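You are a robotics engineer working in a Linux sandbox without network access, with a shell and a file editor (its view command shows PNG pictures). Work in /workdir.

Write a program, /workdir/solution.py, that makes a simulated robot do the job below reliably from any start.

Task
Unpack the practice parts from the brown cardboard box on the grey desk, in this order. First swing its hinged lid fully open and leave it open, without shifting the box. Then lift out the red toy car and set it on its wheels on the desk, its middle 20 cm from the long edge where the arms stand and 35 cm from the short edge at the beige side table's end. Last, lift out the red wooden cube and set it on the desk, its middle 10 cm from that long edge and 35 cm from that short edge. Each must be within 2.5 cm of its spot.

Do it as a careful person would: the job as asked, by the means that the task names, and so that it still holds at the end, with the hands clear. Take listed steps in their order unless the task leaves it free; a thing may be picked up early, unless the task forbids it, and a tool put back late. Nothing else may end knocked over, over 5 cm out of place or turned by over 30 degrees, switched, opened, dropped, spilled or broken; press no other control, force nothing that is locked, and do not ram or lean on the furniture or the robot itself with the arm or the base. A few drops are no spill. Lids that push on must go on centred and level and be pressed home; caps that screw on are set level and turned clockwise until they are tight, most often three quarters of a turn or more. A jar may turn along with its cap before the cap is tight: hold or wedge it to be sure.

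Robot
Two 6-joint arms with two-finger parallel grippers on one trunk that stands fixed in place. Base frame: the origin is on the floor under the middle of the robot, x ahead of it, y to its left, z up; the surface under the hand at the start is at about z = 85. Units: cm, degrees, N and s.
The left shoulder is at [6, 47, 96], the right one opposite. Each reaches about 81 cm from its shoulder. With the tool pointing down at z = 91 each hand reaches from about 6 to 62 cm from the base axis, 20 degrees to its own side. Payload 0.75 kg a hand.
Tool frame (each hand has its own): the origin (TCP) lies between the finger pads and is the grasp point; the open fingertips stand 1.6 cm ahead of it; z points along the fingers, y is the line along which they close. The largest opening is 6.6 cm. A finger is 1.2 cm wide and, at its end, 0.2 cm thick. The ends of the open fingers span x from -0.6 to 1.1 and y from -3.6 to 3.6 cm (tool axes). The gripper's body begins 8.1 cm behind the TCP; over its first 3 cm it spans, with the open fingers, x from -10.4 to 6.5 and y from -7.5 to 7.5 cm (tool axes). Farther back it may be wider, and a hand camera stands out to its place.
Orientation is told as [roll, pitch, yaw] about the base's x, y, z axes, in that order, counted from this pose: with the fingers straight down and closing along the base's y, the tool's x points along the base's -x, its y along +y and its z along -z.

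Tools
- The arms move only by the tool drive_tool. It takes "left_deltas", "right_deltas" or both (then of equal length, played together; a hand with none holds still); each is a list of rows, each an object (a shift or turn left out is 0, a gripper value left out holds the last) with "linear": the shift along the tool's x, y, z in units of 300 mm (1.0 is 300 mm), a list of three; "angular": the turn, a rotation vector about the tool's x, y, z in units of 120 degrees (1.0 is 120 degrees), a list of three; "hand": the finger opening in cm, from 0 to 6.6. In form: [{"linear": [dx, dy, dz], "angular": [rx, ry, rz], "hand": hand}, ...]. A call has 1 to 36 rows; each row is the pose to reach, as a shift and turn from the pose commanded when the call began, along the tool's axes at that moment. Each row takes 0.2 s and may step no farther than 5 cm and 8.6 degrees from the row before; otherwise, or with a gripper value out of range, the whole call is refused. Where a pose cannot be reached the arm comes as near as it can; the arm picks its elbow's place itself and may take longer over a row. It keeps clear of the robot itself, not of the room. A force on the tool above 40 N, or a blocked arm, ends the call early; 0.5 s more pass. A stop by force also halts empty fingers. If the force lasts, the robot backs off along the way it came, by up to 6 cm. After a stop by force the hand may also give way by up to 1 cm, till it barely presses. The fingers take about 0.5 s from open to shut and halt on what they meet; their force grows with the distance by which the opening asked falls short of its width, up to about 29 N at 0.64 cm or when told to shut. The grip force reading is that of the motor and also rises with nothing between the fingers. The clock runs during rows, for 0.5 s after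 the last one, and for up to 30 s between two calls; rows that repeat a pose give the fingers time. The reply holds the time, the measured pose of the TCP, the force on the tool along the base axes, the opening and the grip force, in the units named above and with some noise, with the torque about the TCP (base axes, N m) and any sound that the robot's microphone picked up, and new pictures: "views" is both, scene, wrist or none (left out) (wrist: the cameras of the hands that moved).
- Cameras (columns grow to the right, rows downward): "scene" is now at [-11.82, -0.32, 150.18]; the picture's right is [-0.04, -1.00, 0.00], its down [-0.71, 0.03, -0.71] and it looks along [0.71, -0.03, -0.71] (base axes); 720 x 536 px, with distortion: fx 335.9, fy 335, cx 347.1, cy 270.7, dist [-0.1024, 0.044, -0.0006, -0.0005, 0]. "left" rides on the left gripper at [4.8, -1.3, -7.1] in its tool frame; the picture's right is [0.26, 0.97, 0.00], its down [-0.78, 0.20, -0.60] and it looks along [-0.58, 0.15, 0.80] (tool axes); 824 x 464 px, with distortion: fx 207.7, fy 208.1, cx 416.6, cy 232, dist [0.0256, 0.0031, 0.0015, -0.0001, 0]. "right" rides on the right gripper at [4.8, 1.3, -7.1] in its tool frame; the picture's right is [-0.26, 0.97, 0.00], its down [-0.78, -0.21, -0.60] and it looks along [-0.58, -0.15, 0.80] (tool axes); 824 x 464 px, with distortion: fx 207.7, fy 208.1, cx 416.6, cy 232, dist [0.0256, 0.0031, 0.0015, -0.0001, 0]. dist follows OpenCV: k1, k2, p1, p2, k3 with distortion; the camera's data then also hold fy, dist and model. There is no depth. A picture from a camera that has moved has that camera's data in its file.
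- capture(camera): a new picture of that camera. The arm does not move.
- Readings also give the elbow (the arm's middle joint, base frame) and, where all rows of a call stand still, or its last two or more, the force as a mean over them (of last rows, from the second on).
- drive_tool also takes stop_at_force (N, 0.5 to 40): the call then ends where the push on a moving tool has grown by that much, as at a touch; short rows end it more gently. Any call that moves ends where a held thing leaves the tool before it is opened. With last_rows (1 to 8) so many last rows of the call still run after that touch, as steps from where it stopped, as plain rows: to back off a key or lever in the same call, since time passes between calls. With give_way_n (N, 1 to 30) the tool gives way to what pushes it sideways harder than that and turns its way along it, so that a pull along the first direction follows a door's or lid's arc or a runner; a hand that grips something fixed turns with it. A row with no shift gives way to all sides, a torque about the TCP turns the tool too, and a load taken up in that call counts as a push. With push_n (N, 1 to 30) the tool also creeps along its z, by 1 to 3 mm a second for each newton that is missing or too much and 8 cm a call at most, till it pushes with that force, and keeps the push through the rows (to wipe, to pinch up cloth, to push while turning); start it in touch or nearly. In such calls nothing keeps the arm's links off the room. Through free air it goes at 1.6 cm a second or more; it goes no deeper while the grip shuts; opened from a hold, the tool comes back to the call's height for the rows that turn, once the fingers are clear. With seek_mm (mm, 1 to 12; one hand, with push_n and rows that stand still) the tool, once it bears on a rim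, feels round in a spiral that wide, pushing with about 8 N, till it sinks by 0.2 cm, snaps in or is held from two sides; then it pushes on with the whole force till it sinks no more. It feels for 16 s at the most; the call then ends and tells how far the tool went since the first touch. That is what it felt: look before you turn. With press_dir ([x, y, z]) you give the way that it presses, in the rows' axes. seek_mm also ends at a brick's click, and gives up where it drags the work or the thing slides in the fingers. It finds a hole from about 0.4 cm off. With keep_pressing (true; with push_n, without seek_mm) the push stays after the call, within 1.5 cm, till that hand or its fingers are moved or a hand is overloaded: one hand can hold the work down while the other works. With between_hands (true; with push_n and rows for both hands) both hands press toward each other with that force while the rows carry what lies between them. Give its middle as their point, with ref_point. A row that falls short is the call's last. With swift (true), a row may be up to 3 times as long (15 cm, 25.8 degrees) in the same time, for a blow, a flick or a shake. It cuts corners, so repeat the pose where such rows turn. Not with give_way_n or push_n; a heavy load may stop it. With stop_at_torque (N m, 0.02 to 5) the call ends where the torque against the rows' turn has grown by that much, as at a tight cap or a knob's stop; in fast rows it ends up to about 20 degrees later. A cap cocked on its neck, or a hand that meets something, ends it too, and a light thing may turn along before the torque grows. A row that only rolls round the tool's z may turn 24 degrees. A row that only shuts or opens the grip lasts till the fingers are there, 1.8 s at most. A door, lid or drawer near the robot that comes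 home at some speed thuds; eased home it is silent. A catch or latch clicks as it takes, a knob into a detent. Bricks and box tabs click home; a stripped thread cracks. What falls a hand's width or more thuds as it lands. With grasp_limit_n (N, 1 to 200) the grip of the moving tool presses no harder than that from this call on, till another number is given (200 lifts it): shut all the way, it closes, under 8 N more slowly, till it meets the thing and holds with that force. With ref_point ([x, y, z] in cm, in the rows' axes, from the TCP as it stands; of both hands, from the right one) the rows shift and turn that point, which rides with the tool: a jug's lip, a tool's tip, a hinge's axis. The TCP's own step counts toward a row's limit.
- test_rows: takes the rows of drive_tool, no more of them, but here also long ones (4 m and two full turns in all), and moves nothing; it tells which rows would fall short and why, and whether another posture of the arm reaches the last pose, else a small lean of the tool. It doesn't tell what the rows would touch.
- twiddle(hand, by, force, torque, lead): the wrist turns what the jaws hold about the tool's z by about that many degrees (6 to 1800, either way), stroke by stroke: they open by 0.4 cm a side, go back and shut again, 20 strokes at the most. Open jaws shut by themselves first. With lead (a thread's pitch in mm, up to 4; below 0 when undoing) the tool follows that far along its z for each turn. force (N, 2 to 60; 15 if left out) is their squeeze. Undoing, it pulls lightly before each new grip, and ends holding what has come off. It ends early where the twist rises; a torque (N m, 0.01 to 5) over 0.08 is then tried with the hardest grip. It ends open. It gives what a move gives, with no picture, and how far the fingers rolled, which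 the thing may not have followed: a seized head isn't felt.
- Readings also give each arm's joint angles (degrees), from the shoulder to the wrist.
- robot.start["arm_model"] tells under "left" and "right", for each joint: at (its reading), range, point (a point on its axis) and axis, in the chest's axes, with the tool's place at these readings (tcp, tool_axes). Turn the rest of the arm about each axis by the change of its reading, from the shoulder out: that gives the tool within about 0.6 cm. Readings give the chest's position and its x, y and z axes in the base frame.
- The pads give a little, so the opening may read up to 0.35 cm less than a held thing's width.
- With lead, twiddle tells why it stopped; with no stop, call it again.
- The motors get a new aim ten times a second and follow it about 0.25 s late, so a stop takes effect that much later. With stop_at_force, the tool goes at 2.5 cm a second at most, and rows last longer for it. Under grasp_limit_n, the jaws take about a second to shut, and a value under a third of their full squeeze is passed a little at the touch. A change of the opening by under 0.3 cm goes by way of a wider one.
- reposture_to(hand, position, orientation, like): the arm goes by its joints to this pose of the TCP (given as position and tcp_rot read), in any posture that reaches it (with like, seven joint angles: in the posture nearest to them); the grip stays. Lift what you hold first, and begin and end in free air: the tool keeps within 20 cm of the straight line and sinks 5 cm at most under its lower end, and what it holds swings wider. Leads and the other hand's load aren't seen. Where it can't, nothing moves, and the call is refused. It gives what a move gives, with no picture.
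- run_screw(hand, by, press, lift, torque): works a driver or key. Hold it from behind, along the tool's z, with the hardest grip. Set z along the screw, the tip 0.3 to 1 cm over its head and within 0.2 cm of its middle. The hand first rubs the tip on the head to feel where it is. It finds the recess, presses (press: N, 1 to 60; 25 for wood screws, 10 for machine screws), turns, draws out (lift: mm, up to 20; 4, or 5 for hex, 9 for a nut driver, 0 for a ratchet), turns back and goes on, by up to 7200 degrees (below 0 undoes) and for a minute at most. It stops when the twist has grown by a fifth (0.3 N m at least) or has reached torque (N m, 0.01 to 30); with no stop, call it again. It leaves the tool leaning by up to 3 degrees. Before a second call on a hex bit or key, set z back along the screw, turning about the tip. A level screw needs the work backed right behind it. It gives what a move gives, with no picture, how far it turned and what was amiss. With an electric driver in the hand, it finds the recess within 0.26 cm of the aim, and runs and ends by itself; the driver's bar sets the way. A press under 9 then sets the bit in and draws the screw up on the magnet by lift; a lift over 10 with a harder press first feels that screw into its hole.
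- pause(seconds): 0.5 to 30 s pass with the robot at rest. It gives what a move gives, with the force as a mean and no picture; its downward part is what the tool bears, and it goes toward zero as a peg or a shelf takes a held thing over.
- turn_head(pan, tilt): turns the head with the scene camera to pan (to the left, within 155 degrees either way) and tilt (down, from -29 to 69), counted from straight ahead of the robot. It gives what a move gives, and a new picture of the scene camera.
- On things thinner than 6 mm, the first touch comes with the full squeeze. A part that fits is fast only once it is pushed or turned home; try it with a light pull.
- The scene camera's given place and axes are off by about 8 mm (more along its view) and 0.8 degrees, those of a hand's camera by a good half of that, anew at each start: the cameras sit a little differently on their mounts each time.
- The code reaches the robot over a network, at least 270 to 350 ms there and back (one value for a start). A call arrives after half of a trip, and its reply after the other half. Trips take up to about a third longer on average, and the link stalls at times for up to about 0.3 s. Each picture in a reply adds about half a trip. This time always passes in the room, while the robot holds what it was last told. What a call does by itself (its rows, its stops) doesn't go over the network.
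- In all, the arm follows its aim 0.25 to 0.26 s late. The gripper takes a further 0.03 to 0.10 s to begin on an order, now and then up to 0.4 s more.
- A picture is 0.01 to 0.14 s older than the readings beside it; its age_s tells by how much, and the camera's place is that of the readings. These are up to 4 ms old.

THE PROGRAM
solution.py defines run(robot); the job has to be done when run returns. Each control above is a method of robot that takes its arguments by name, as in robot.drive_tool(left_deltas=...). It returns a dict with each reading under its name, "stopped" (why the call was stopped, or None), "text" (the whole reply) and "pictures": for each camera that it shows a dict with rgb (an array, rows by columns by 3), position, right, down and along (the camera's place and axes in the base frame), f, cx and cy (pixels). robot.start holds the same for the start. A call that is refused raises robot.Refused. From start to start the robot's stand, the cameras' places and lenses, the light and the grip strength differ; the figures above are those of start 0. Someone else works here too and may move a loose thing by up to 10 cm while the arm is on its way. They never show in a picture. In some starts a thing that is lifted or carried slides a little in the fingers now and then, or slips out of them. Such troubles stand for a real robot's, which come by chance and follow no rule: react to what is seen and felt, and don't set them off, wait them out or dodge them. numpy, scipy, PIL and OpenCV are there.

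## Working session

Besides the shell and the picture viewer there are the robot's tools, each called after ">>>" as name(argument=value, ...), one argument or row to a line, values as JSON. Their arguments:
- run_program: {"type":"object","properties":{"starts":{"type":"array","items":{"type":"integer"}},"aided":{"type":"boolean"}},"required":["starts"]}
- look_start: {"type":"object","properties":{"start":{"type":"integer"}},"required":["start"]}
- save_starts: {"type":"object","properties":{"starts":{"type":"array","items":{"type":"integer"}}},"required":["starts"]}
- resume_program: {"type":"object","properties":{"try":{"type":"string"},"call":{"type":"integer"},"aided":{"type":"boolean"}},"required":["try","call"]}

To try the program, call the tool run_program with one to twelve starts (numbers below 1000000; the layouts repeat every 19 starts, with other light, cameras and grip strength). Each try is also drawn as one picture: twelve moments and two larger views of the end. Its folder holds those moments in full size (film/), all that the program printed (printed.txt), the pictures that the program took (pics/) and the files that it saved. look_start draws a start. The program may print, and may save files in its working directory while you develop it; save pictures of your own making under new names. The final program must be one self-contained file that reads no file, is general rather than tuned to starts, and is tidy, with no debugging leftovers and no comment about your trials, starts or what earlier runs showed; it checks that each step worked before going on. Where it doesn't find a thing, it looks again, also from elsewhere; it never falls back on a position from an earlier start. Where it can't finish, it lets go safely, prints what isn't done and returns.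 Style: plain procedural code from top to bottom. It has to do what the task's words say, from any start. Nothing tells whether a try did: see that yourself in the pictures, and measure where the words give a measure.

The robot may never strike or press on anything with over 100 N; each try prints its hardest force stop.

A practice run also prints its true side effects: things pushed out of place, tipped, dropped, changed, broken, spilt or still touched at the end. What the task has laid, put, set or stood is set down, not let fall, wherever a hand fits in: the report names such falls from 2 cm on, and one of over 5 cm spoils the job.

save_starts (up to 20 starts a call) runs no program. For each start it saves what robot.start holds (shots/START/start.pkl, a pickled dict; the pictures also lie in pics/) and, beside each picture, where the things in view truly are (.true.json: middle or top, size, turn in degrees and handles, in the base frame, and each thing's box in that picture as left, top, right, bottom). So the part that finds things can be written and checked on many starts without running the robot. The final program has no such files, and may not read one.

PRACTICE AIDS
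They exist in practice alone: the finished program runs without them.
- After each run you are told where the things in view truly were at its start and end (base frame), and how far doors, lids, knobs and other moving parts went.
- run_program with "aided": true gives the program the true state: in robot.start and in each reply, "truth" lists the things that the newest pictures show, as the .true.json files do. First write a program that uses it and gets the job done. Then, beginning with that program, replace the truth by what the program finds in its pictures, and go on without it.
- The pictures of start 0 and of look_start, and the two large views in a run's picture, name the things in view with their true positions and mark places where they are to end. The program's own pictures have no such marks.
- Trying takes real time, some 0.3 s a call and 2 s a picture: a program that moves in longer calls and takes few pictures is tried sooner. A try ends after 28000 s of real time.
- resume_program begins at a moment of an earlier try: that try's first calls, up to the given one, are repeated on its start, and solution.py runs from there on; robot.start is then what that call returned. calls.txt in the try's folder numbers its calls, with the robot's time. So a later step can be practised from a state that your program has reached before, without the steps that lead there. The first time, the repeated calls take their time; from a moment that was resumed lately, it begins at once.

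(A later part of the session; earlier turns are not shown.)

```bash
cd /workdir; cat > dev/ev.py <<'E'
"""events of a try: plans, drops, box shifts, things' truth"""
import re,sys,numpy as np
for run in sys.argv[1:]:
    print('==',run)
    last=None; k=0; tr=''
    for l in open(f'/workdir/runs/{run}/out.txt'):
        l=l.strip()
        if l.startswith('drive'):
            k=re.search(r'#(\d+)',l).group(1); b=re.search(r'B\[(.*?), (.*?)\]/(\S+)',l)
            t=' '.join(re.findall(r'(?:car|cube)\[.*?\]\S*',l)).replace(', ',',').replace('.0/','/')
            if t: tr=t
            if b:
                b=np.array([float(x) for x in b.groups()])
                if last is not None and (np.linalg.norm(b[:2]-last[:2])>0.35 or abs(b[2]-last[2])>1):
                    print(f'  #{k} BOX',b, re.search(r'[lr] n\d+ \[.*?\]',l).group(0), re.search(r' w\S+',l).group(0)); last=b
                if last is None: last=b
        elif l.startswith('plan_move'):
            g=lambda key: re.search(rf"'{key}': ([^,]+),",l).group(1).replace('np.float64','')
            gr=re.search(r"'grasp': \((.*?)\), 'place'",l).group(1).replace('array','').replace(' ','')
            print(f'  #{k} plan',g('hand'),'c',g('cost'),'o',g('opening'),gr)
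        elif l.startswith('find_things'):
            print(f'#{k} see',re.sub(r'\[[^\]]*\] inbox','',l[12:]).replace('  ',' '),'|',tr)
        elif l.startswith('DROPPED'): print('DROPPED')
E
python3 dev/ev.py 022_start3 022_start0 | cut -c1-210
```

```text
== 022_start3
#1 see  | 
  #12 BOX [ 40.9  14.9 -90. ] l n3 [35.71, 14.23, 93.92]  w6.6
#21 see car[ 0.07 -5.97 1.78] yaw-92 up1.0 cube[0.45 7.17 2.35] yaw-2 up1.0 | car[41.1,8.8,87.0]/-89/0 cube[40.9,21.8,87.4]/-89/0
  #21 plan 'right' c (2.96) o (4.04) ([41.6,6.9,87.7]),([0.02,0.64,-0.77]),([-1.,0.03,0.])
#22 see car[-0.01 -5.99 1.77] yaw-91 up1.0 cube[0.04 7.3 2.36] yaw-3 up1.0 | car[41.1,8.8,87.0]/-89/0 cube[40.9,21.8,87.4]/-89/0
  #22 plan 'right' c (5.5) o (4.04) ([41.,9.4,87.7]),([0.01,0.57,-0.82]),([-1.,0.02,0.])
DROPPED
#42 see car[ 0.15 -37.   1.38] yaw-123 up1.0 cube[0.43 7.16 2.35] yaw-3 up1.0 | car[41.5,-21.9,86.6]/-120/0 cube[40.9,21.8,87.4]/-90/0
  #42 plan 'right' c (0.22) o (5.34) ([41.5,-23.8,87.2]),([0.09,0.15,-0.98]),([-0.84,0.55,0.])
#43 see car[ -0.13 -37.08  1.37] yaw-122 up1.0 | car[41.5,-21.9,86.6]/-120/0 cube[40.9,21.8,87.4]/-90/0
  #43 plan 'right' c (0.25) o (5.34) ([41.7,-21.2,86.8]),([0.14,0.22,-0.97]),([-0.85,0.53,0.])
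#46 see car[ 6.09 -26.86  1.38] yaw-123 up1.0 cube[0.47 7.19 2.35] yaw-3 up1.0 | car[47.4,-11.7,86.6]/-120/0 cube[40.9,21.8,87.4]/-90/0
  #46 plan 'right' c (0.22) o (5.34) ([47.5,-13.7,87.2]),([0.09,0.15,-0.98]),([-0.84,0.55,0.])
#47 see car[ 6.21 -26.81  1.37] yaw-123 up1.0 | car[47.4,-11.7,86.6]/-120/0 cube[40.9,21.8,87.4]/-90/0
  #47 plan 'right' c (0.26) o (5.34) ([47.6,-10.8,86.8]),([0.14,0.22,-0.97]),([-0.84,0.54,0.])
#56 see car[ 4.21 -31.55  1.36] yaw93 up-1.0 cube[0.45 7.18 2.35] yaw-3 up1.0 | car[45.4,-16.7,86.1]/-89/179 cube[40.9,21.8,87.4]/-90/0
  #56 plan 'right' c (7.86) o (5.34) ([45.5,-18.7,87.1]),([0.,-0.09,-1.]),([1.,0.06,0.])
#57 see car[ 4.56 -28.81  1.35] yaw88 up-1.0 | car[45.4,-16.7,86.1]/-89/179 cube[40.9,21.8,87.4]/-90/0
  #57 plan 'right' c (7.99) o (5.34) ([45.9,-16.,86.9]),([-0.01,-0.17,-0.98]),([1.,-0.03,0.])
DROPPED
#86 see car[ 4.31 -29.99  1.36] yaw80 up-1.0 cube[0.46 7.19 2.35] yaw-3 up1.0 | car[45.5,-15.0,86.1]/78/179 cube[40.9,21.8,87.4]/-90/0
  #86 plan 'right' c (7.87) o (5.34) ([45.7,-16.7,87.1]),([0.02,0.09,-1.]),([-0.98,0.17,-0.])
#87 see car[ 4.24 -30.47  1.35] yaw-105 up-1.0 cube[-0.02 7.53 2.36] yaw-2 up1.0 | car[45.5,-15.0,86.1]/78/179 cube[40.9,21.8,87.4]/-90/0
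  #87 plan 'right' c (7.1) o (5.34) ([45.4,-14.2,86.5]),([0.02,0.08,-1.]),([-0.97,0.25,0.])
#109 see car[ 8.25 -25.39  1.36] yaw92 up-1.0 cube[0.43 7.18 2.35] yaw-4 up1.0 | car[49.3,-10.4,86.1]/89/179 cube[40.9,21.8,87.4]/-90/0
  #109 plan 'right' c (8.57) o (5.34) ([49.6,-12.2,87.2]),([-0.01,0.17,-0.98]),([-1.,-0.04,-0.])
#110 see car[ 8.3 -25.66  1.36] yaw-92 up-1.0 cube[-0.07 7.3  2.36] yaw-7 up1.0 | car[49.3,-10.4,86.1]/89/179 cube[40.9,21.8,87.4]/-90/0
  #110 plan 'right' c (8.08) o (5.34) ([49.1,-9.8,86.9]),([0.01,0.17,-0.98]),([-1.,0.04,0.])
#133 see car[ 8.  -25.52  1.36] yaw80 up-1.0 cube[0.46 7.19 2.35] yaw-3 up1.0 | car[49.1,-10.5,86.1]/81/179 cube[40.9,21.8,87.4]/-90/0
  #133 plan 'right' c (8.2) o (5.34) ([49.3,-12.3,87.2]),([0.03,0.17,-0.98]),([-0.99,0.17,-0.])
#134 see car[ 8.07 -25.91  1.36] yaw-101 up-1.0 cube[-0.18 7.29 2.36] yaw-9 up1.0 | car[49.1,-10.5,86.1]/81/179 cube[40.9,21.8,87.4]/-90/0
  #134 plan 'right' c (7.89) o (5.34) ([49.,-9.8,86.8]),([0.03,0.17,-0.98]),([-0.98,0.2,0.])
#156 see car[ 7.99 -26.13  1.36] yaw-107 up-1.0 cube[0.47 7.18 2.35] yaw-3 up1.0 | car[49.2,-10.9,86.1]/77/179 cube[40.9,21.8,87.4]/-90/0
  #156 plan 'right' c (7.45) o (5.34) ([49.3,-12.9,87.2]),([0.05,0.17,-0.98]),([-0.96,0.29,0.])
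#157 see car[ 8.11 -26.26  1.36] yaw-104 up-1.0 | car[49.2,-10.9,86.1]/77/179 cube[40.9,21.8,87.4]/-90/0
  #157 plan 'right' c (7.84) o (5.34) ([49.1,-10.2,86.8]),([0.04,0.17,-0.98]),([-0.97,0.25,0.])
#167 see car[ 10.56 -25.91  1.68] yaw82 up-0.4 cube[0.47 7.19 2.35] yaw-3 up1.0 | car[51.4,-10.9,86.6]/84/113 cube[40.9,21.8,87.4]/-90/0
== 022_start0
#1 see  | 
  #10 BOX [ 40.9  14.9 -90. ] l n4 [36.12, 15.97, 90.35]  w6.61
#21 see car[ 0.06 -6.09 1.78] yaw-90 up1.0 cube[0.5 7.23 2.35] yaw-3 up1.0 | car[41.1,9.0,87.0]/-90/0 cube[41.1,22.1,87.4]/-90/0
  #21 plan 'right' c (2.98) o (4.04) ([40.5,7.8,87.7]),([0.,0.64,-0.77]),([-1.,0.01,0.])
#22 see car[ 0.07 -6.02 1.77] yaw-90 up1.0 cube[0.12 7.48 2.35] yaw89 up1.0 | car[41.1,9.0,87.0]/-90/0 cube[41.1,22.1,87.4]/-90/0
  #22 plan 'right' c (5.62) o (4.04) ([41.5,8.5,87.1]),([-0.,0.57,-0.82]),([-1.,-0.,0.])
  #28 BOX [ 41.2  15.1 -90. ] r n3 [41.66, 8.68, 87.26]  w2.81
DROPPED
#34 see car[ 0.25 -10.76  3.41] yaw-94 up0.8 cube[0.48 7.25 2.35] yaw-4 up1.0 | car[41.1,4.3,88.7]/-90/31 cube[41.2,22.1,87.4]/-90/0
  #34 plan 'right' c (2.26) o (5.34) ([40.8,3.4,89.3]),([0.02,0.34,-0.94]),([-1.,0.07,0.])
#35 see car[ 0.1 -10.93  3.33] yaw-91 up0.9 cube[0.01 7.43 2.35] yaw89 up1.0 | car[41.1,4.3,88.7]/-90/31 cube[41.2,22.1,87.4]/-90/0
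  #35 plan 'right' c (2.91) o (4.54) ([41.7,3.6,89.]),([0.01,0.42,-0.91]),([-1.,0.02,0.])
#56 see car[ 5.32 -26.25  1.38] yaw-89 up1.0 cube[0.41 7.22 2.35] yaw-4 up1.0 | car[46.4,-10.9,86.6]/-91/0 cube[41.2,22.1,87.4]/-90/0
  #56 plan 'left' c (1.17) o (6.4) ([40.6,21.3,88.1]),([0.5,-0.04,-0.87]),([0.07,1.,0.])
#57 see car[ 5.5 -25.98  1.38] yaw-87 up1.0 cube[0.03 7.03 2.35] yaw1 up1.0 | car[46.4,-10.9,86.6]/-91/0 cube[41.2,22.1,87.4]/-90/0
  #57 plan 'left' c (1.31) o (6.4) ([40.9,22.8,88.5]),([0.5,0.01,-0.87]),([-0.02,1.,0.])
  #66 BOX [ 39.8  15.1 -90. ] l n8 [37.74, 26.98, 90.08]  w3.91
  #67 BOX [ 40.3  15.9 -89. ] l n3 [37.61, 26.95, 89.73]  w5.51
DROPPED
#69 see car[ 5.82 -27.07  1.38] yaw-89 up1.0 cube[-2.47 11.  2.35] yaw-2 up1.0 | car[46.4,-10.9,86.6]/-91/0 cube[37.7,26.5,87.4]/-91/90
  #69 plan 'left' c (4.86) o (6.06) ([37.3,24.6,89.1]),([-0.24,0.43,-0.87]),([0.03,0.9,0.44])
#70 see cube[-2.46 10.74 2.35] yaw1 up1.0 | car[46.4,-10.9,86.6]/-91/0 cube[37.7,26.5,87.4]/-91/90
  #70 plan 'left' c (5.11) o (6.06) ([38.1,25.5,89.]),([-0.18,0.43,-0.89]),([-0.01,0.9,0.44])
#79 see car[ 5.77 -27.06  1.38] yaw-90 up1.0 cube[-2.37 10.77 2.35] yaw-3 up1.0 | car[46.4,-10.9,86.6]/-91/0 cube[37.8,26.2,87.4]/-91/90
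  #79 plan 'left' c (6.97) o (5.1) ([37.1,25.5,88.7]),([-0.5,0.03,-0.87]),([-0.05,-1.,0.])
#81 see cube[-2.7 10.35 2.35] yaw-1 up1.0 | car[46.4,-10.9,86.6]/-91/0 cube[37.8,26.2,87.4]/-91/90
  #81 plan 'left' c (5.3) o (6.06) ([37.5,24.8,89.9]),([-0.34,0.42,-0.84]),([-0.01,-0.9,-0.44])
#82 see cube[-2.7 10.54 2.34] yaw-0 up1.0 | car[46.4,-10.9,86.6]/-91/0 cube[37.8,26.2,87.4]/-91/90
  #82 plan 'left' c (5.03) o (6.06) ([37.5,24.8,89.8]),([-0.34,0.41,-0.84]),([-0.,-0.9,-0.44])
#92 see car[ 5.79 -27.28  1.38] yaw-89 up1.0 cube[-2.48 11.82 2.35] yaw3 up1.0 | car[46.4,-10.9,86.6]/-91/0 cube[37.7,27.6,87.4]/-89/90
  #92 plan 'left' c (5.43) o (6.06) ([38.,26.4,89.1]),([-0.43,0.32,-0.84]),([0.9,0.04,-0.44])
#93 see car[ 8.68 -24.96  1.68] yaw-24 up-0.4 cube[-2.68 11.49 2.35] yaw1 up1.0 | car[46.4,-10.9,86.6]/-91/0 cube[37.7,27.6,87.4]/-89/90
  #93 plan 'left' c (6.25) o (6.06) ([37.6,26.2,89.8]),([-0.35,0.41,-0.84]),([0.01,-0.9,-0.44])
#94 see cube[-2.75 11.61 2.35] yaw3 up1.0 | car[46.4,-10.9,86.6]/-91/0 cube[37.7,27.6,87.4]/-89/90
  #94 plan 'left' c (5.85) o (6.06) ([37.7,26.,90.3]),([-0.36,0.4,-0.84]),([0.04,-0.9,-0.44])
  #100 BOX [ 40.3  16.8 -90. ] l n3 [37.53, 25.87, 91.03]  w0.0
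#104 see car[ 5.75 -27.89  1.38] yaw-89 up1.0 cube[-2.56 12.83 2.35] yaw2 up1.0 | car[46.4,-10.9,86.6]/-91/0 cube[37.6,29.2,87.4]/-89/90
  #104 plan 'left' c (5.48) o (6.06) ([37.8,27.9,89.1]),([-0.42,0.33,-0.84]),([0.9,0.03,-0.44])
#105 see cube[-2.97 12.46 2.35] yaw1 up1.0 | car[46.4,-10.9,86.6]/-91/0 cube[37.6,29.2,87.4]/-89/90
  #105 plan 'left' c (7.96) o (6.06) ([38.9,28.5,90.3]),([-0.42,0.33,-0.84]),([0.9,0.02,-0.44])
  #111 BOX [ 39.7  16.8 -88. ] l n3 [38.62, 28.37, 90.9]  w0.0
#115 see car[ 5.59 -28.24  1.38] yaw-89 up1.0 cube[-2.72 12.8  2.35] yaw93 up1.0 | car[46.4,-10.9,86.6]/-91/0 cube[36.3,29.2,87.4]/-88/90
  #115 plan 'left' c (5.68) o (6.06) ([37.,28.,89.7]),([-0.43,0.32,-0.84]),([0.9,0.04,-0.44])
#116 see cube[-3.24 12.43 2.35] yaw1 up1.0 | car[46.4,-10.9,86.6]/-91/0 cube[36.3,29.2,87.4]/-88/90
  #116 plan 'left' c (7.8) o (6.06) ([37.6,28.7,90.]),([-0.41,0.34,-0.84]),([0.9,0.01,-0.44])
  #122 BOX [ 39.  17. -86.] l n3 [37.39, 28.48, 90.84]  w0.0
#127 see car[ 4.38 -28.68  1.38] yaw-90 up1.0 cube[-2.8 12.77 2.35] yaw4 up1.0 | car[46.4,-10.9,86.6]/-91/0 cube[35.3,29.1,87.4]/-85/90
  #127 plan 'left' c (5.72) o (6.06) ([35.9,27.9,89.7]),([-0.44,0.31,-0.84]),([0.9,0.07,-0.44])
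#128 see cube[-3.21 12.47 2.35] yaw4 up1.0 | car[46.4,-10.9,86.6]/-91/0 cube[35.3,29.1,87.4]/-85/90
  #128 plan 'left' c (7.77) o (6.06) ([36.5,28.5,90.3]),([-0.43,0.32,-0.84]),([0.9,0.05,-0.44])
  #134 BOX [ 38.5  17.  -83. ] l n3 [36.35, 28.45, 90.86]  w0.0
#138 see car[ 4.08 -29.05  1.38] yaw-90 up1.0 cube[-2.32 12.71 2.35] yaw5 up1.0 | car[46.4,-10.9,86.6]/-91/0 cube[34.5,29.0,87.4]/-82/90
  #138 plan 'left' c (5.4) o (6.06) ([34.9,27.9,89.1]),([-0.45,0.22,-0.87]),([0.89,0.08,-0.44])
#139 see car[ 4.  -29.17  1.38] yaw91 up1.0 cube[-2.67 12.38 2.35] yaw8 up1.0 | car[46.4,-10.9,86.6]/-91/0 cube[34.5,29.0,87.4]/-82/90
  #139 plan 'left' c (7.65) o (6.06) ([35.8,28.6,90.4]),([-0.44,0.03,-0.9]),([0.89,0.12,-0.44])
#148 see car[ 3.78 -29.12  1.38] yaw-89 up1.0 cube[-2.67 12.71 2.35] yaw7 up1.0 | car[46.4,-10.9,86.6]/-91/0 cube[33.6,28.8,87.4]/-81/90
```

```bash
cd /workdir; python3 - <<'E'
import glob,re
# where did the disturbance put things?  look at all logs' truth for the first time the things are seen
for f in sorted(glob.glob('runs/*/out.txt')):
    s=open(f).read()
    for l in s.split('\n'):
        b=re.search(r'B\[(.*?), (.*?)\]',l); c=re.search(r'cube\[(.*?), (.*?), (.*?)\]/(\S+?)/',l); a=re.search(r'car\[(.*?), (.*?), (.*?)\]/(\S+?)/',l)
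        if b and c and a:
            bx,by=map(float,b.groups()); cx,cy=map(float,c.groups()[:2]); ax,ay=map(float,a.groups()[:2])
            if abs(cx-bx)>1 or abs(cy-by-7)>1 or abs(ax-bx)>1 or abs(ay-by+6)>1: print(f.split('/')[1],'cube',round(cx-bx,1),round(cy-by,1),c.group(4),'car',round(ax-bx,1),round(ay-by,1),a.group(4))
            break
E
```

```text
021_start19 cube -2.3 3.2 -90.0 car 0.0 -6.1 -90.0
```

```bash
cd /workdir; grep -E "^drive #(11[4-9]|12[0-9]|13[0-3]) " runs/022_start3/out.txt | sed -E 's/^drive //; s/ L1[0-9.]+//; s/ B\[[^ ]* [^ ]*//; s/ cube.*//; s/, /,/g' | cut -c1-170; echo;  grep -E "^drive #(14[0-9]|15[0-5]) " runs/022_start3/out.txt | sed -E 's/^drive //; s/ L1[0-9.]+//; s/ B\[[^ ]* [^ ]*//; s/ cube.*//; s/, /,/g' | cut -c1-170;  grep plan_move runs/022_start3/out.txt | tail -4 | sed -E "s/.*'place'//" 
```

```text
#114 t315.1 r n3 [48.98,-9.73,87.73] [-2.3,-11.2,86.5] F[3.8,3.2,6.3] w5.3  car[49.3,-10.4,86.1]/89.0/179
#115 t316.3 r n2 [49.09,-9.67,86.89] [-2.3,-11.1,86.7] F[2.1,0.8,4.7] w5.3  car[49.3,-10.4,86.1]/89.0/179
#116 t317.9 r n3 [49.05,-9.68,86.81] [-2.4,-10.8,86.9] F[-12.1,-10.6,2.1] w2.79  car[49.3,-10.5,86.1]/89.0/178
#117 t319.5 r n4 [48.79,-9.83,88.62] [-0.8,-9.5,87.0] F[-12.7,-10.0,-4.9] w2.79  car[49.0,-10.6,88.0]/90.0/177
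#118 t320.7 r n2 [48.96,-9.76,89.09] [-1.5,-9.9,86.8] F[13.2,9.4,-5.2] w2.79  car[49.3,-10.5,88.4]/89.0/178
#119 t324.0 r n12 [43.48,-9.51,91.31] [-55.8,-8.1,95.4] F[9.5,12.7,-6.2] w2.79  car[45.3,-11.0,91.0]/85.0/124
#120 t325.4 r n3 [44.61,-9.64,91.33] [-56.0,-8.2,95.3] F[-9.0,-12.9,2.1] w2.79  car[46.5,-11.1,91.0]/85.0/124
#121 t327.4 r n6 [44.97,-9.41,88.64] [-54.7,-7.0,95.9] F[-9.2,-11.1,3.8] w2.79  car[46.8,-10.9,88.4]/86.0/125
#122 t328.5 r n1 [45.05,-9.31,88.4] [-54.8,-7.1,95.9] F[-7.6,-8.1,3.8] w2.79  car[46.9,-10.8,88.1]/86.0/125
#123 t329.5 r n1 [45.1,-9.28,88.09] [-54.9,-7.1,95.9] F[-7.6,-8.8,3.8] w2.79  car[47.0,-10.8,87.8]/86.0/125
#124 t330.5 r n1 [45.14,-9.26,87.77] [-54.9,-7.1,95.9] F[-7.1,-8.6,4.4] w2.79  car[47.0,-10.7,87.5]/86.0/125
#125 t331.5 r n1 [45.18,-9.19,87.55] [-55.0,-7.3,95.9] F[-3.8,-5.2,4.4] w2.79  car[47.1,-10.7,87.3]/86.0/125
#126 t332.5 r n1 [45.22,-9.2,87.17] [-55.0,-7.3,95.8] F[-4.7,-6.0,5.4] w2.79  car[47.1,-10.6,87.0]/85.0/125
#127 t333.6 r n1 [45.28,-9.12,87.08] [-55.3,-7.4,96.0] F[-4.1,-3.8,6.5] w2.79  car[47.2,-10.6,86.9]/86.0/124
#128 t334.7 r n1 [45.31,-9.06,87.08] [-55.6,-7.5,96.2] F[-6.6,-6.1,8.7] w2.79  car[47.2,-10.5,86.9]/86.0/124
#129 t335.7 r n1 [45.4,-8.95,87.06] [-55.9,-7.6,96.4] F[-6.3,-7.6,11.3] w2.79  car[47.3,-10.4,86.9]/86.0/124
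#130 t336.8 r n1 [45.4,-8.94,87.08] [-55.8,-6.9,96.7] F[0.6,-1.0,1.5] w2.79  car[47.3,-10.4,86.9]/86.0/124
#131 t338.4 r n3 [45.6,-9.0,87.57] [-56.0,-7.3,96.5] F[0.7,-0.4,4.6] w3.96  car[49.1,-10.5,86.1]/81.0/179
#132 t344.1 r n24 [27.82,-37.81,106.97] [0.5,2.3,21.7] F[1.1,1.3,-8.5] w4.1  car[49.1,-10.5,86.1]/81.0/179
#133 t345.1 r n1 [27.77,-37.87,107.04] [0.5,2.4,21.6] F[1.4,2.8,-8.9] w4.1  car[49.1,-10.5,86.1]/81.0/179

#140 t378.1 r n3 [48.76,-9.78,86.84] [-1.8,-11.9,78.9] F[-8.6,-5.8,3.6] w2.79  car[49.0,-10.5,86.1]/81.0/179
#141 t379.7 r n4 [48.44,-9.99,88.43] [-0.4,-10.3,78.9] F[-9.1,-7.6,-6.7] w2.79  car[48.7,-10.7,87.5]/81.0/177
#142 t380.9 r n2 [48.64,-9.89,89.14] [-1.1,-10.8,78.6] F[0.7,0.7,-8.5] w2.79  car[48.9,-10.7,88.2]/81.0/178
#143 t383.7 r n10 [43.56,-9.0,91.71] [-55.4,-9.5,86.6] F[7.8,11.4,-3.3] w2.79  car[45.4,-10.6,91.2]/76.0/125
#144 t385.1 r n3 [44.61,-9.44,90.89] [-55.1,-8.2,87.0] F[-9.5,-13.4,1.8] w2.79  car[46.5,-11.0,90.4]/77.0/125
#145 t387.0 r n5 [45.08,-9.29,88.46] [-54.3,-7.9,86.8] F[-8.6,-11.8,4.7] w2.79  car[46.9,-10.9,88.0]/76.0/126
#146 t388.0 r n1 [45.21,-9.21,88.13] [-53.9,-8.0,86.7] F[-9.3,-13.5,2.7] w2.79  car[47.0,-10.8,87.7]/76.0/126
#147 t389.1 r n1 [45.17,-9.19,87.88] [-53.7,-8.0,86.7] F[-7.5,-10.6,4.9] w2.79  car[47.0,-10.8,87.5]/76.0/126
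#148 t390.1 r n1 [45.21,-9.14,87.51] [-53.8,-8.0,86.7] F[-7.7,-9.7,4.4] w2.79  car[47.1,-10.7,87.1]/76.0/126
#149 t391.1 r n1 [45.28,-9.11,87.31] [-53.9,-8.3,86.6] F[-4.6,-6.3,4.9] w2.79  car[47.1,-10.7,86.9]/76.0/126
#150 t392.2 r n1 [45.32,-9.04,87.16] [-54.1,-8.3,86.8] F[-5.4,-6.5,6.7] w2.79  car[47.2,-10.7,86.8]/76.0/126
#151 t393.2 r n1 [45.42,-8.99,87.17] [-54.4,-8.5,86.9] F[-4.2,-4.1,7.4] w2.79  car[47.3,-10.6,86.8]/77.0/126
#152 t394.2 r n1 [45.49,-8.89,87.15] [-54.9,-8.7,87.1] F[-4.4,-3.1,11.2] w2.79  car[47.4,-10.5,86.8]/77.0/125
#153 t395.2 r n1 [45.49,-8.86,87.15] [-55.0,-8.0,87.7] F[0.1,-1.1,2.4] w2.79  car[47.4,-10.5,86.8]/77.0/125
#154 t396.9 r n3 [45.76,-8.94,87.66] [-55.1,-8.4,87.4] F[3.0,0.4,4.5] w3.96  car[49.2,-10.9,86.1]/77.0/179
#155 t401.9 r n21 [27.92,-37.82,107.14] [0.5,1.3,22.3] F[7.8,3.9,0.5] w4.1  car[49.2,-10.9,86.1]/77.0/179
: (array([ 46.6, -12.5,  87.3]), array([-0.31,  0.73, -0.61]), array([-0.36,  0.5 ,  0.79])), 'release': np.float64(4.1)}
: (array([45.1, -9.3, 86.9]), array([ 0.8 ,  0.02, -0.61]), array([-0.6 ,  0.12, -0.79])), 'release': np.float64(4.1)}
: (array([ 45.4, -11.8,  87.3]), array([ 0.78,  0.15, -0.61]), array([-0.62,  0.02, -0.79])), 'release': np.float64(4.1)}
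: (array([45.2, -9. , 87. ]), array([ 0.79, -0.02, -0.61]), array([-0.6 ,  0.15, -0.79])), 'release': np.float64(4.1)}
```

```bash
cd /workdir; python3 - <<'E'
import glob,re
for f in sorted(glob.glob('runs/*/out.txt')):
    last={}; held=False; B=None
    for l in open(f):
        if not l.startswith('drive'): continue
        w=re.search(r' w([\d.]+)',l)
        b=re.search(r'B\[(.*?), (.*?)\]',l)
        if b: B=[float(x) for x in b.groups()]
        if w and float(w.group(1))<4.0: last={}
        for n in ('car','cube'):
            c=re.search(n+r'\[(.*?), (.*?), (.*?)\]/(\S+?)/',l)
            if c and B:
                p=[float(x) for x in c.groups()]
                if n in last and abs(p[0]-last[n][0])+abs(p[1]-last[n][1])>3 and abs(p[2]-last[n][2])<0.2:
                    print(f.split('/')[1],l.split()[1],n,[round(last[n][0]-B[0],1),round(last[n][1]-B[1],1),last[n][3]],'->',[round(p[0]-B[0],1),round(p[1]-B[1],1),p[3]])
                last[n]=p
E
```

```text
016_start28 #68 cube [0.0, 7.0, -90.0] -> [-0.8, 1.8, -90.0]
020_start21 #47 cube [14.0, 1.9, -91.0] -> [-1.3, 7.0, -84.0]
020_start21 #48 car [13.7, -11.1, -91.0] -> [0.5, -5.1, -85.0]
020_start23 #38 cube [14.3, 3.2, -90.0] -> [0.3, 7.0, -92.0]
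022_start11 #86 cube [1.3, -10.7, -89.0] -> [1.1, -4.1, -89.0]
022_start3 #44 car [0.6, -36.7, -120.0] -> [4.6, -29.9, -120.0]
022_start3 #45 car [4.6, -29.9, -120.0] -> [6.5, -26.5, -120.0]
```

```bash
cd /workdir; python3 dev/ev.py 022_start7 022_start1 022_start2 | sed -E 's/ up1.0//g; s/\/0( |$)/ /g' | cut -c1-170
```

```text
== 022_start7
#1 see  | 
  #11 BOX [ 35.9   9.9 -90. ] l n3 [31.47, 10.18, 92.25]  w6.59
#21 see car[ 0.09 -6.05 1.78] yaw-92 cube[0.51 7.21 2.35] yaw-4 | car[36.2,3.8,87.0]/-89 cube[36.0,16.8,87.4]/-89 
  #21 plan 'right' c (1.71) o (4.54) ([36.1,3.1,87.7]),([0.01,0.42,-0.91]),([-1.,0.03,0.])
#22 see car[ 0.03 -6.02 1.77] yaw-88 cube[0.01 7.16 2.36] yaw-0 | car[36.2,3.8,87.0]/-89 cube[36.0,16.8,87.4]/-89 
  #22 plan 'right' c (2.94) o (4.04) ([36.2,3.8,87.9]),([-0.01,0.42,-0.91]),([-1.,-0.03,0.])
  #31 BOX [ 35.6   9.7 -91. ] r n11 [33.68, 3.85, 88.55]  w2.81
  #32 BOX [ 34.9   9.5 -93. ] r n3 [33.7, 3.84, 88.52]  w4.41
DROPPED
#34 see car[-1.39 -5.94 1.78] yaw-89 cube[0.46 7.27 2.35] yaw-4 | car[33.2,3.6,87.0]/-90 cube[35.3,16.5,87.4]/-93 
  #34 plan 'right' c (4.26) o (4.04) ([33.,3.,87.7]),([-0.01,0.34,-0.94]),([-1.,-0.02,0.])
#35 see car[-1.24 -5.97 1.77] yaw-89 cube[0.07 7.19 2.35] yaw86 | car[33.2,3.6,87.0]/-90 cube[35.3,16.5,87.4]/-93 
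  #35 plan 'right' c (4.72) o (3.92) ([33.4,3.6,88.3]),([-0.21,0.42,-0.88]),([-0.97,-0.02,0.22])
#58 see car[ 7.39 -24.66  1.38] yaw-91 cube[0.43 7.29 2.35] yaw87 | car[40.7,-15.4,86.6]/-91 cube[35.3,16.5,87.4]/-94 
  #58 plan 'left' c (1.9) o (6.4) ([35.3,16.,88.7]),([0.64,-0.03,-0.77]),([0.05,1.,-0.])
#59 see car[ 7.33 -23.34  1.38] yaw84 cube[0.08 6.86 2.36] yaw-6 | car[40.7,-15.4,86.6]/-91 cube[35.3,16.5,87.4]/-94 
  #59 plan 'left' c (2.66) o (6.4) ([35.9,16.9,88.7]),([0.5,-0.05,-0.87]),([0.1,0.99,0.])
DROPPED
#71 see car[ 7.42 -24.65  1.38] yaw-91 cube[-1.86 7.71 2.35] yaw-4 | car[40.7,-15.4,86.6]/-91 cube[33.3,17.0,87.4]/-93 
  #71 plan 'left' c (4.55) o (5.6) ([33.2,16.6,88.7]),([0.57,-0.04,-0.82]),([0.07,1.,0.])
#72 see car[ 7.22 -25.02  1.38] yaw-94 cube[-2.4  7.57 2.35] yaw-4 | car[40.7,-15.4,86.6]/-91 cube[33.3,17.0,87.4]/-93 
  #72 plan 'left' c (6.3) o (5.6) ([33.7,17.2,89.2]),([-0.5,0.03,-0.87]),([-0.06,-1.,0.])
#74 see cube[-2.22 7.34 2.35] yaw-3 | car[40.7,-15.4,86.6]/-91 cube[33.3,17.0,87.4]/-93 
  #74 plan 'left' c (5.16) o (5.6) ([33.4,17.5,88.8]),([-0.5,0.03,-0.87]),([-0.06,-1.,0.])
#98 see car[ 7.41 -24.66  1.38] yaw-91 cube[ -2.91 -26.28  1.95] yaw27 | car[40.7,-15.4,86.6]/-91 cube[30.4,-16.4,87.0]/27 
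== 022_start1
#1 see  | 
  #13 BOX [ 35.9   9.9 -90. ] l n3 [30.86, 11.08, 93.52]  w6.6
  #18 BOX [ 36.3   9.9 -90. ] l n3 [50.87, 9.66, 95.93]  w6.6
#21 see car[-0.11 -5.96 1.78] yaw-91 cube[0.38 7.25 2.35] yaw-2 | car[36.0,3.8,87.0]/-90 cube[36.0,16.9,87.4]/-90 
  #21 plan 'right' c (2.18) o (4.54) ([36.3,3.7,87.7]),([0.01,0.42,-0.91]),([-1.,0.02,0.])
#22 see car[ 0.05 -6.01 1.78] yaw-89 cube[0.07 7.4 2.36] yaw-1 | car[36.0,3.8,87.0]/-90 cube[36.0,16.9,87.4]/-90 
  #22 plan 'right' c (2.96) o (4.04) ([36.,4.1,87.2]),([-0.01,0.42,-0.91]),([-1.,-0.02,0.])
  #31 BOX [ 36.6   9.7 -88. ] r n11 [38.31, 4.22, 87.65]  w2.81
  #32 BOX [ 37.3   9.5 -85. ] r n3 [38.27, 4.08, 87.29]  w4.39
DROPPED
#34 see car[ 0.97 -6.23 1.78] yaw-91 cube[0.42 7.15 2.35] yaw2 | car[38.8,3.3,87.0]/-90 cube[36.7,16.5,87.4]/-85 
  #34 plan 'right' c (2.76) o (4.04) ([39.1,2.6,87.4]),([0.01,0.5,-0.87]),([1.,-0.02,0.])
#35 see car[ 0.74 -6.41 1.77] yaw-88 cube[-0.34 6.51 2.35] yaw8 | car[38.8,3.3,87.0]/-90 cube[36.7,16.5,87.4]/-85 
  #35 plan 'right' c (3.77) o (3.69) ([38.8,2.6,87.2]),([-0.01,0.5,-0.87]),([1.,0.03,0.])
#58 see car[ 1.94 -24.59  1.38] yaw-89 cube[0.41 7.14 2.35] yaw0 | car[41.2,-14.6,86.6]/-91 cube[36.7,16.5,87.4]/-85 
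  #58 plan 'left' c (1.3) o (6.4) ([37.2,16.5,88.1]),([0.57,0.,-0.82]),([-0.01,1.,0.])
#59 see car[ 0.43 -18.33  1.38] yaw132 cube[0.12 7.  2.35] yaw6 | car[41.2,-14.6,86.6]/-91 cube[36.7,16.5,87.4]/-85 
  #59 plan 'left' c (1.67) o (6.4) ([36.4,17.,87.7]),([0.5,0.06,-0.87]),([-0.11,0.99,0.])
  #68 BOX [ 37.7   9.7 -88. ] l n8 [39.1, 17.42, 88.46]  w3.89
DROPPED
#71 see car[ 2.23 -24.64  1.38] yaw-92 cube[2.45 7.34 2.35] yaw-1 | car[41.2,-14.6,86.6]/-91 cube[39.7,17.0,87.4]/-86 
  #71 plan 'left' c (1.0) o (6.4) ([40.,17.,88.1]),([0.64,-0.01,-0.77]),([0.01,1.,0.])
#72 see cube[2.13 7.07 2.36] yaw4 | car[41.2,-14.6,86.6]/-91 cube[39.7,17.0,87.4]/-86 
  #72 plan 'left' c (0.82) o (6.4) ([39.2,17.8,87.4]),([0.57,0.04,-0.82]),([-0.07,1.,0.])
#93 see car[ 2.22 -24.67  1.38] yaw-92 cube[ -9.14 -24.68  1.95] yaw17 | car[41.2,-14.6,86.6]/-91 cube[29.9,-15.2,87.0]/-163 
== 022_start2
#1 see  | 
  #14 BOX [ 36.   14.9 -90. ] l n4 [30.3, 13.81, 95.21]  w6.61
  #18 BOX [ 36.4  14.9 -90. ] l n3 [50.29, 12.6, 96.7]  w6.58
#21 see car[-0.06 -6.13 1.78] yaw-92 cube[0.36 7.2 2.35] yaw-1 | car[36.2,8.8,87.0]/-90 cube[36.1,21.9,87.4]/-90 
  #21 plan 'right' c (2.49) o (4.54) ([35.1,7.7,87.7]),([0.02,0.5,-0.87]),([-1.,0.03,0.])
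#22 see car[ 0.08 -5.99 1.77] yaw-89 cube[0.09 7.25 2.35] yaw3 | car[36.2,8.8,87.0]/-90 cube[36.1,21.9,87.4]/-90 
  #22 plan 'right' c (4.21) o (4.04) ([36.3,8.9,87.]),([-0.01,0.5,-0.87]),([-1.,-0.02,0.])
#50 see car[-0.84 -6.16 1.78] yaw-130 cube[0.36 7.19 2.35] yaw-1 | car[35.5,8.6,87.0]/-126 cube[36.1,21.9,87.4]/-89 
  #50 plan 'left' c (5.28) o (4.04) ([34.4,7.9,87.7]),([-0.32,-0.38,-0.87]),([0.76,-0.65,0.])
#51 see car[-0.95 -6.24 1.78] yaw-125 | car[35.5,8.6,87.0]/-126 cube[36.1,21.9,87.4]/-89 
  #51 plan 'left' c (6.78) o (3.92) ([36.1,8.9,88.4]),([-0.13,-0.52,-0.84]),([0.8,-0.56,0.22])
  #58 BOX [ 35.9  15.  -90. ] l n9 [35.62, 9.34, 93.97]  w2.93
  #60 BOX [ 36.7  15.  -90. ] l n9 [40.52, 8.69, 92.07]  w2.81
DROPPED
  #62 BOX [ 34.6  15.9 -89. ] l n20 [28.12, 39.47, 107.02]  w4.41
#63 see car[ 2.83 -6.74 2.09] yaw-88 up-0.4 cube[2.76 7.24 2.35] yaw-4 | car[37.4,9.1,87.0]/-88/113 cube[37.4,22.9,87.4]/-89 
  #63 plan 'right' c (6.66) o (3.39) ([35.5,8.1,88.6]),([0.34,0.44,-0.83]),([-0.92,-0.03,-0.39])
#64 see car[ 3.13 -6.39 1.69] yaw-86 up-0.4 cube[2.99 7.31 2.35] yaw1 | car[37.4,9.1,87.0]/-88/113 cube[37.4,22.9,87.4]/-89 
  #64 plan 'right' c (8.35) o (3.04) ([36.4,9.7,88.2]),([0.33,0.44,-0.83]),([-0.92,-0.05,-0.39])
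#90 see car[ 7.29 -27.62  1.37] yaw-129 cube[2.83 7.22 2.35] yaw-6 | car[42.5,-11.6,86.6]/-125 cube[37.3,23.0,87.4]/-89 
  #90 plan 'right' c (0.25) o (5.34) ([40.9,-12.5,87.]),([0.,0.,-1.]),([-0.78,0.62,0.])
#91 see car[ 7.26 -28.01  1.38] yaw-124 | car[42.5,-11.6,86.6]/-125 cube[37.3,23.0,87.4]/-89 
  #91 plan 'right' c (0.22) o (5.34) ([42.9,-11.4,86.4]),([0.,0.,-1.]),([-0.83,0.56,0.])
#114 see car[ 6.07 -25.31  1.38] yaw-98 cube[2.82 7.23 2.35] yaw-6 | car[41.2,-9.3,86.6]/-97 cube[37.3,23.0,87.4]/-89 
  #114 plan 'left' c (0.55) o (6.4) ([36.4,22.2,88.1]),([0.42,-0.04,-0.91]),([0.1,1.,0.])
#115 see car[ 6.48 -24.81  1.38] yaw86 cube[2.87 6.98 2.35] yaw1 | car[41.2,-9.3,86.6]/-97 cube[37.3,23.0,87.4]/-89 
  #115 plan 'left' c (1.05) o (6.4) ([37.,22.1,88.5]),([0.42,0.01,-0.91]),([-0.01,1.,0.])
DROPPED
#127 see car[ 6.21 -25.3  1.38] yaw-98 cube[2.77 7.26 2.35] yaw-13 | car[41.2,-9.3,86.6]/-97 cube[37.5,23.0,87.4]/-92 
  #127 plan 'left' c (1.04) o (6.4) ([36.7,22.2,88.1]),([0.41,-0.09,-0.91]),([0.22,0.98,0.])
#128 see car[ 6.71 -24.92  1.38] yaw-95 cube[2.72 6.98 2.35] yaw-3 | car[41.2,-9.3,86.6]/-97 cube[37.5,23.0,87.4]/-92 
  #128 plan 'left' c (0.92) o (6.4) ([37.,22.3,88.5]),([0.42,-0.02,-0.91]),([0.05,1.,0.])
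#150 see car[ 6.21 -25.3  1.38] yaw-98 cube[ -4.48 -26.41  1.95] yaw24 | car[41.2,-9.3,86.6]/-97 cube[30.4,-10.4,87.0]/-153 
```

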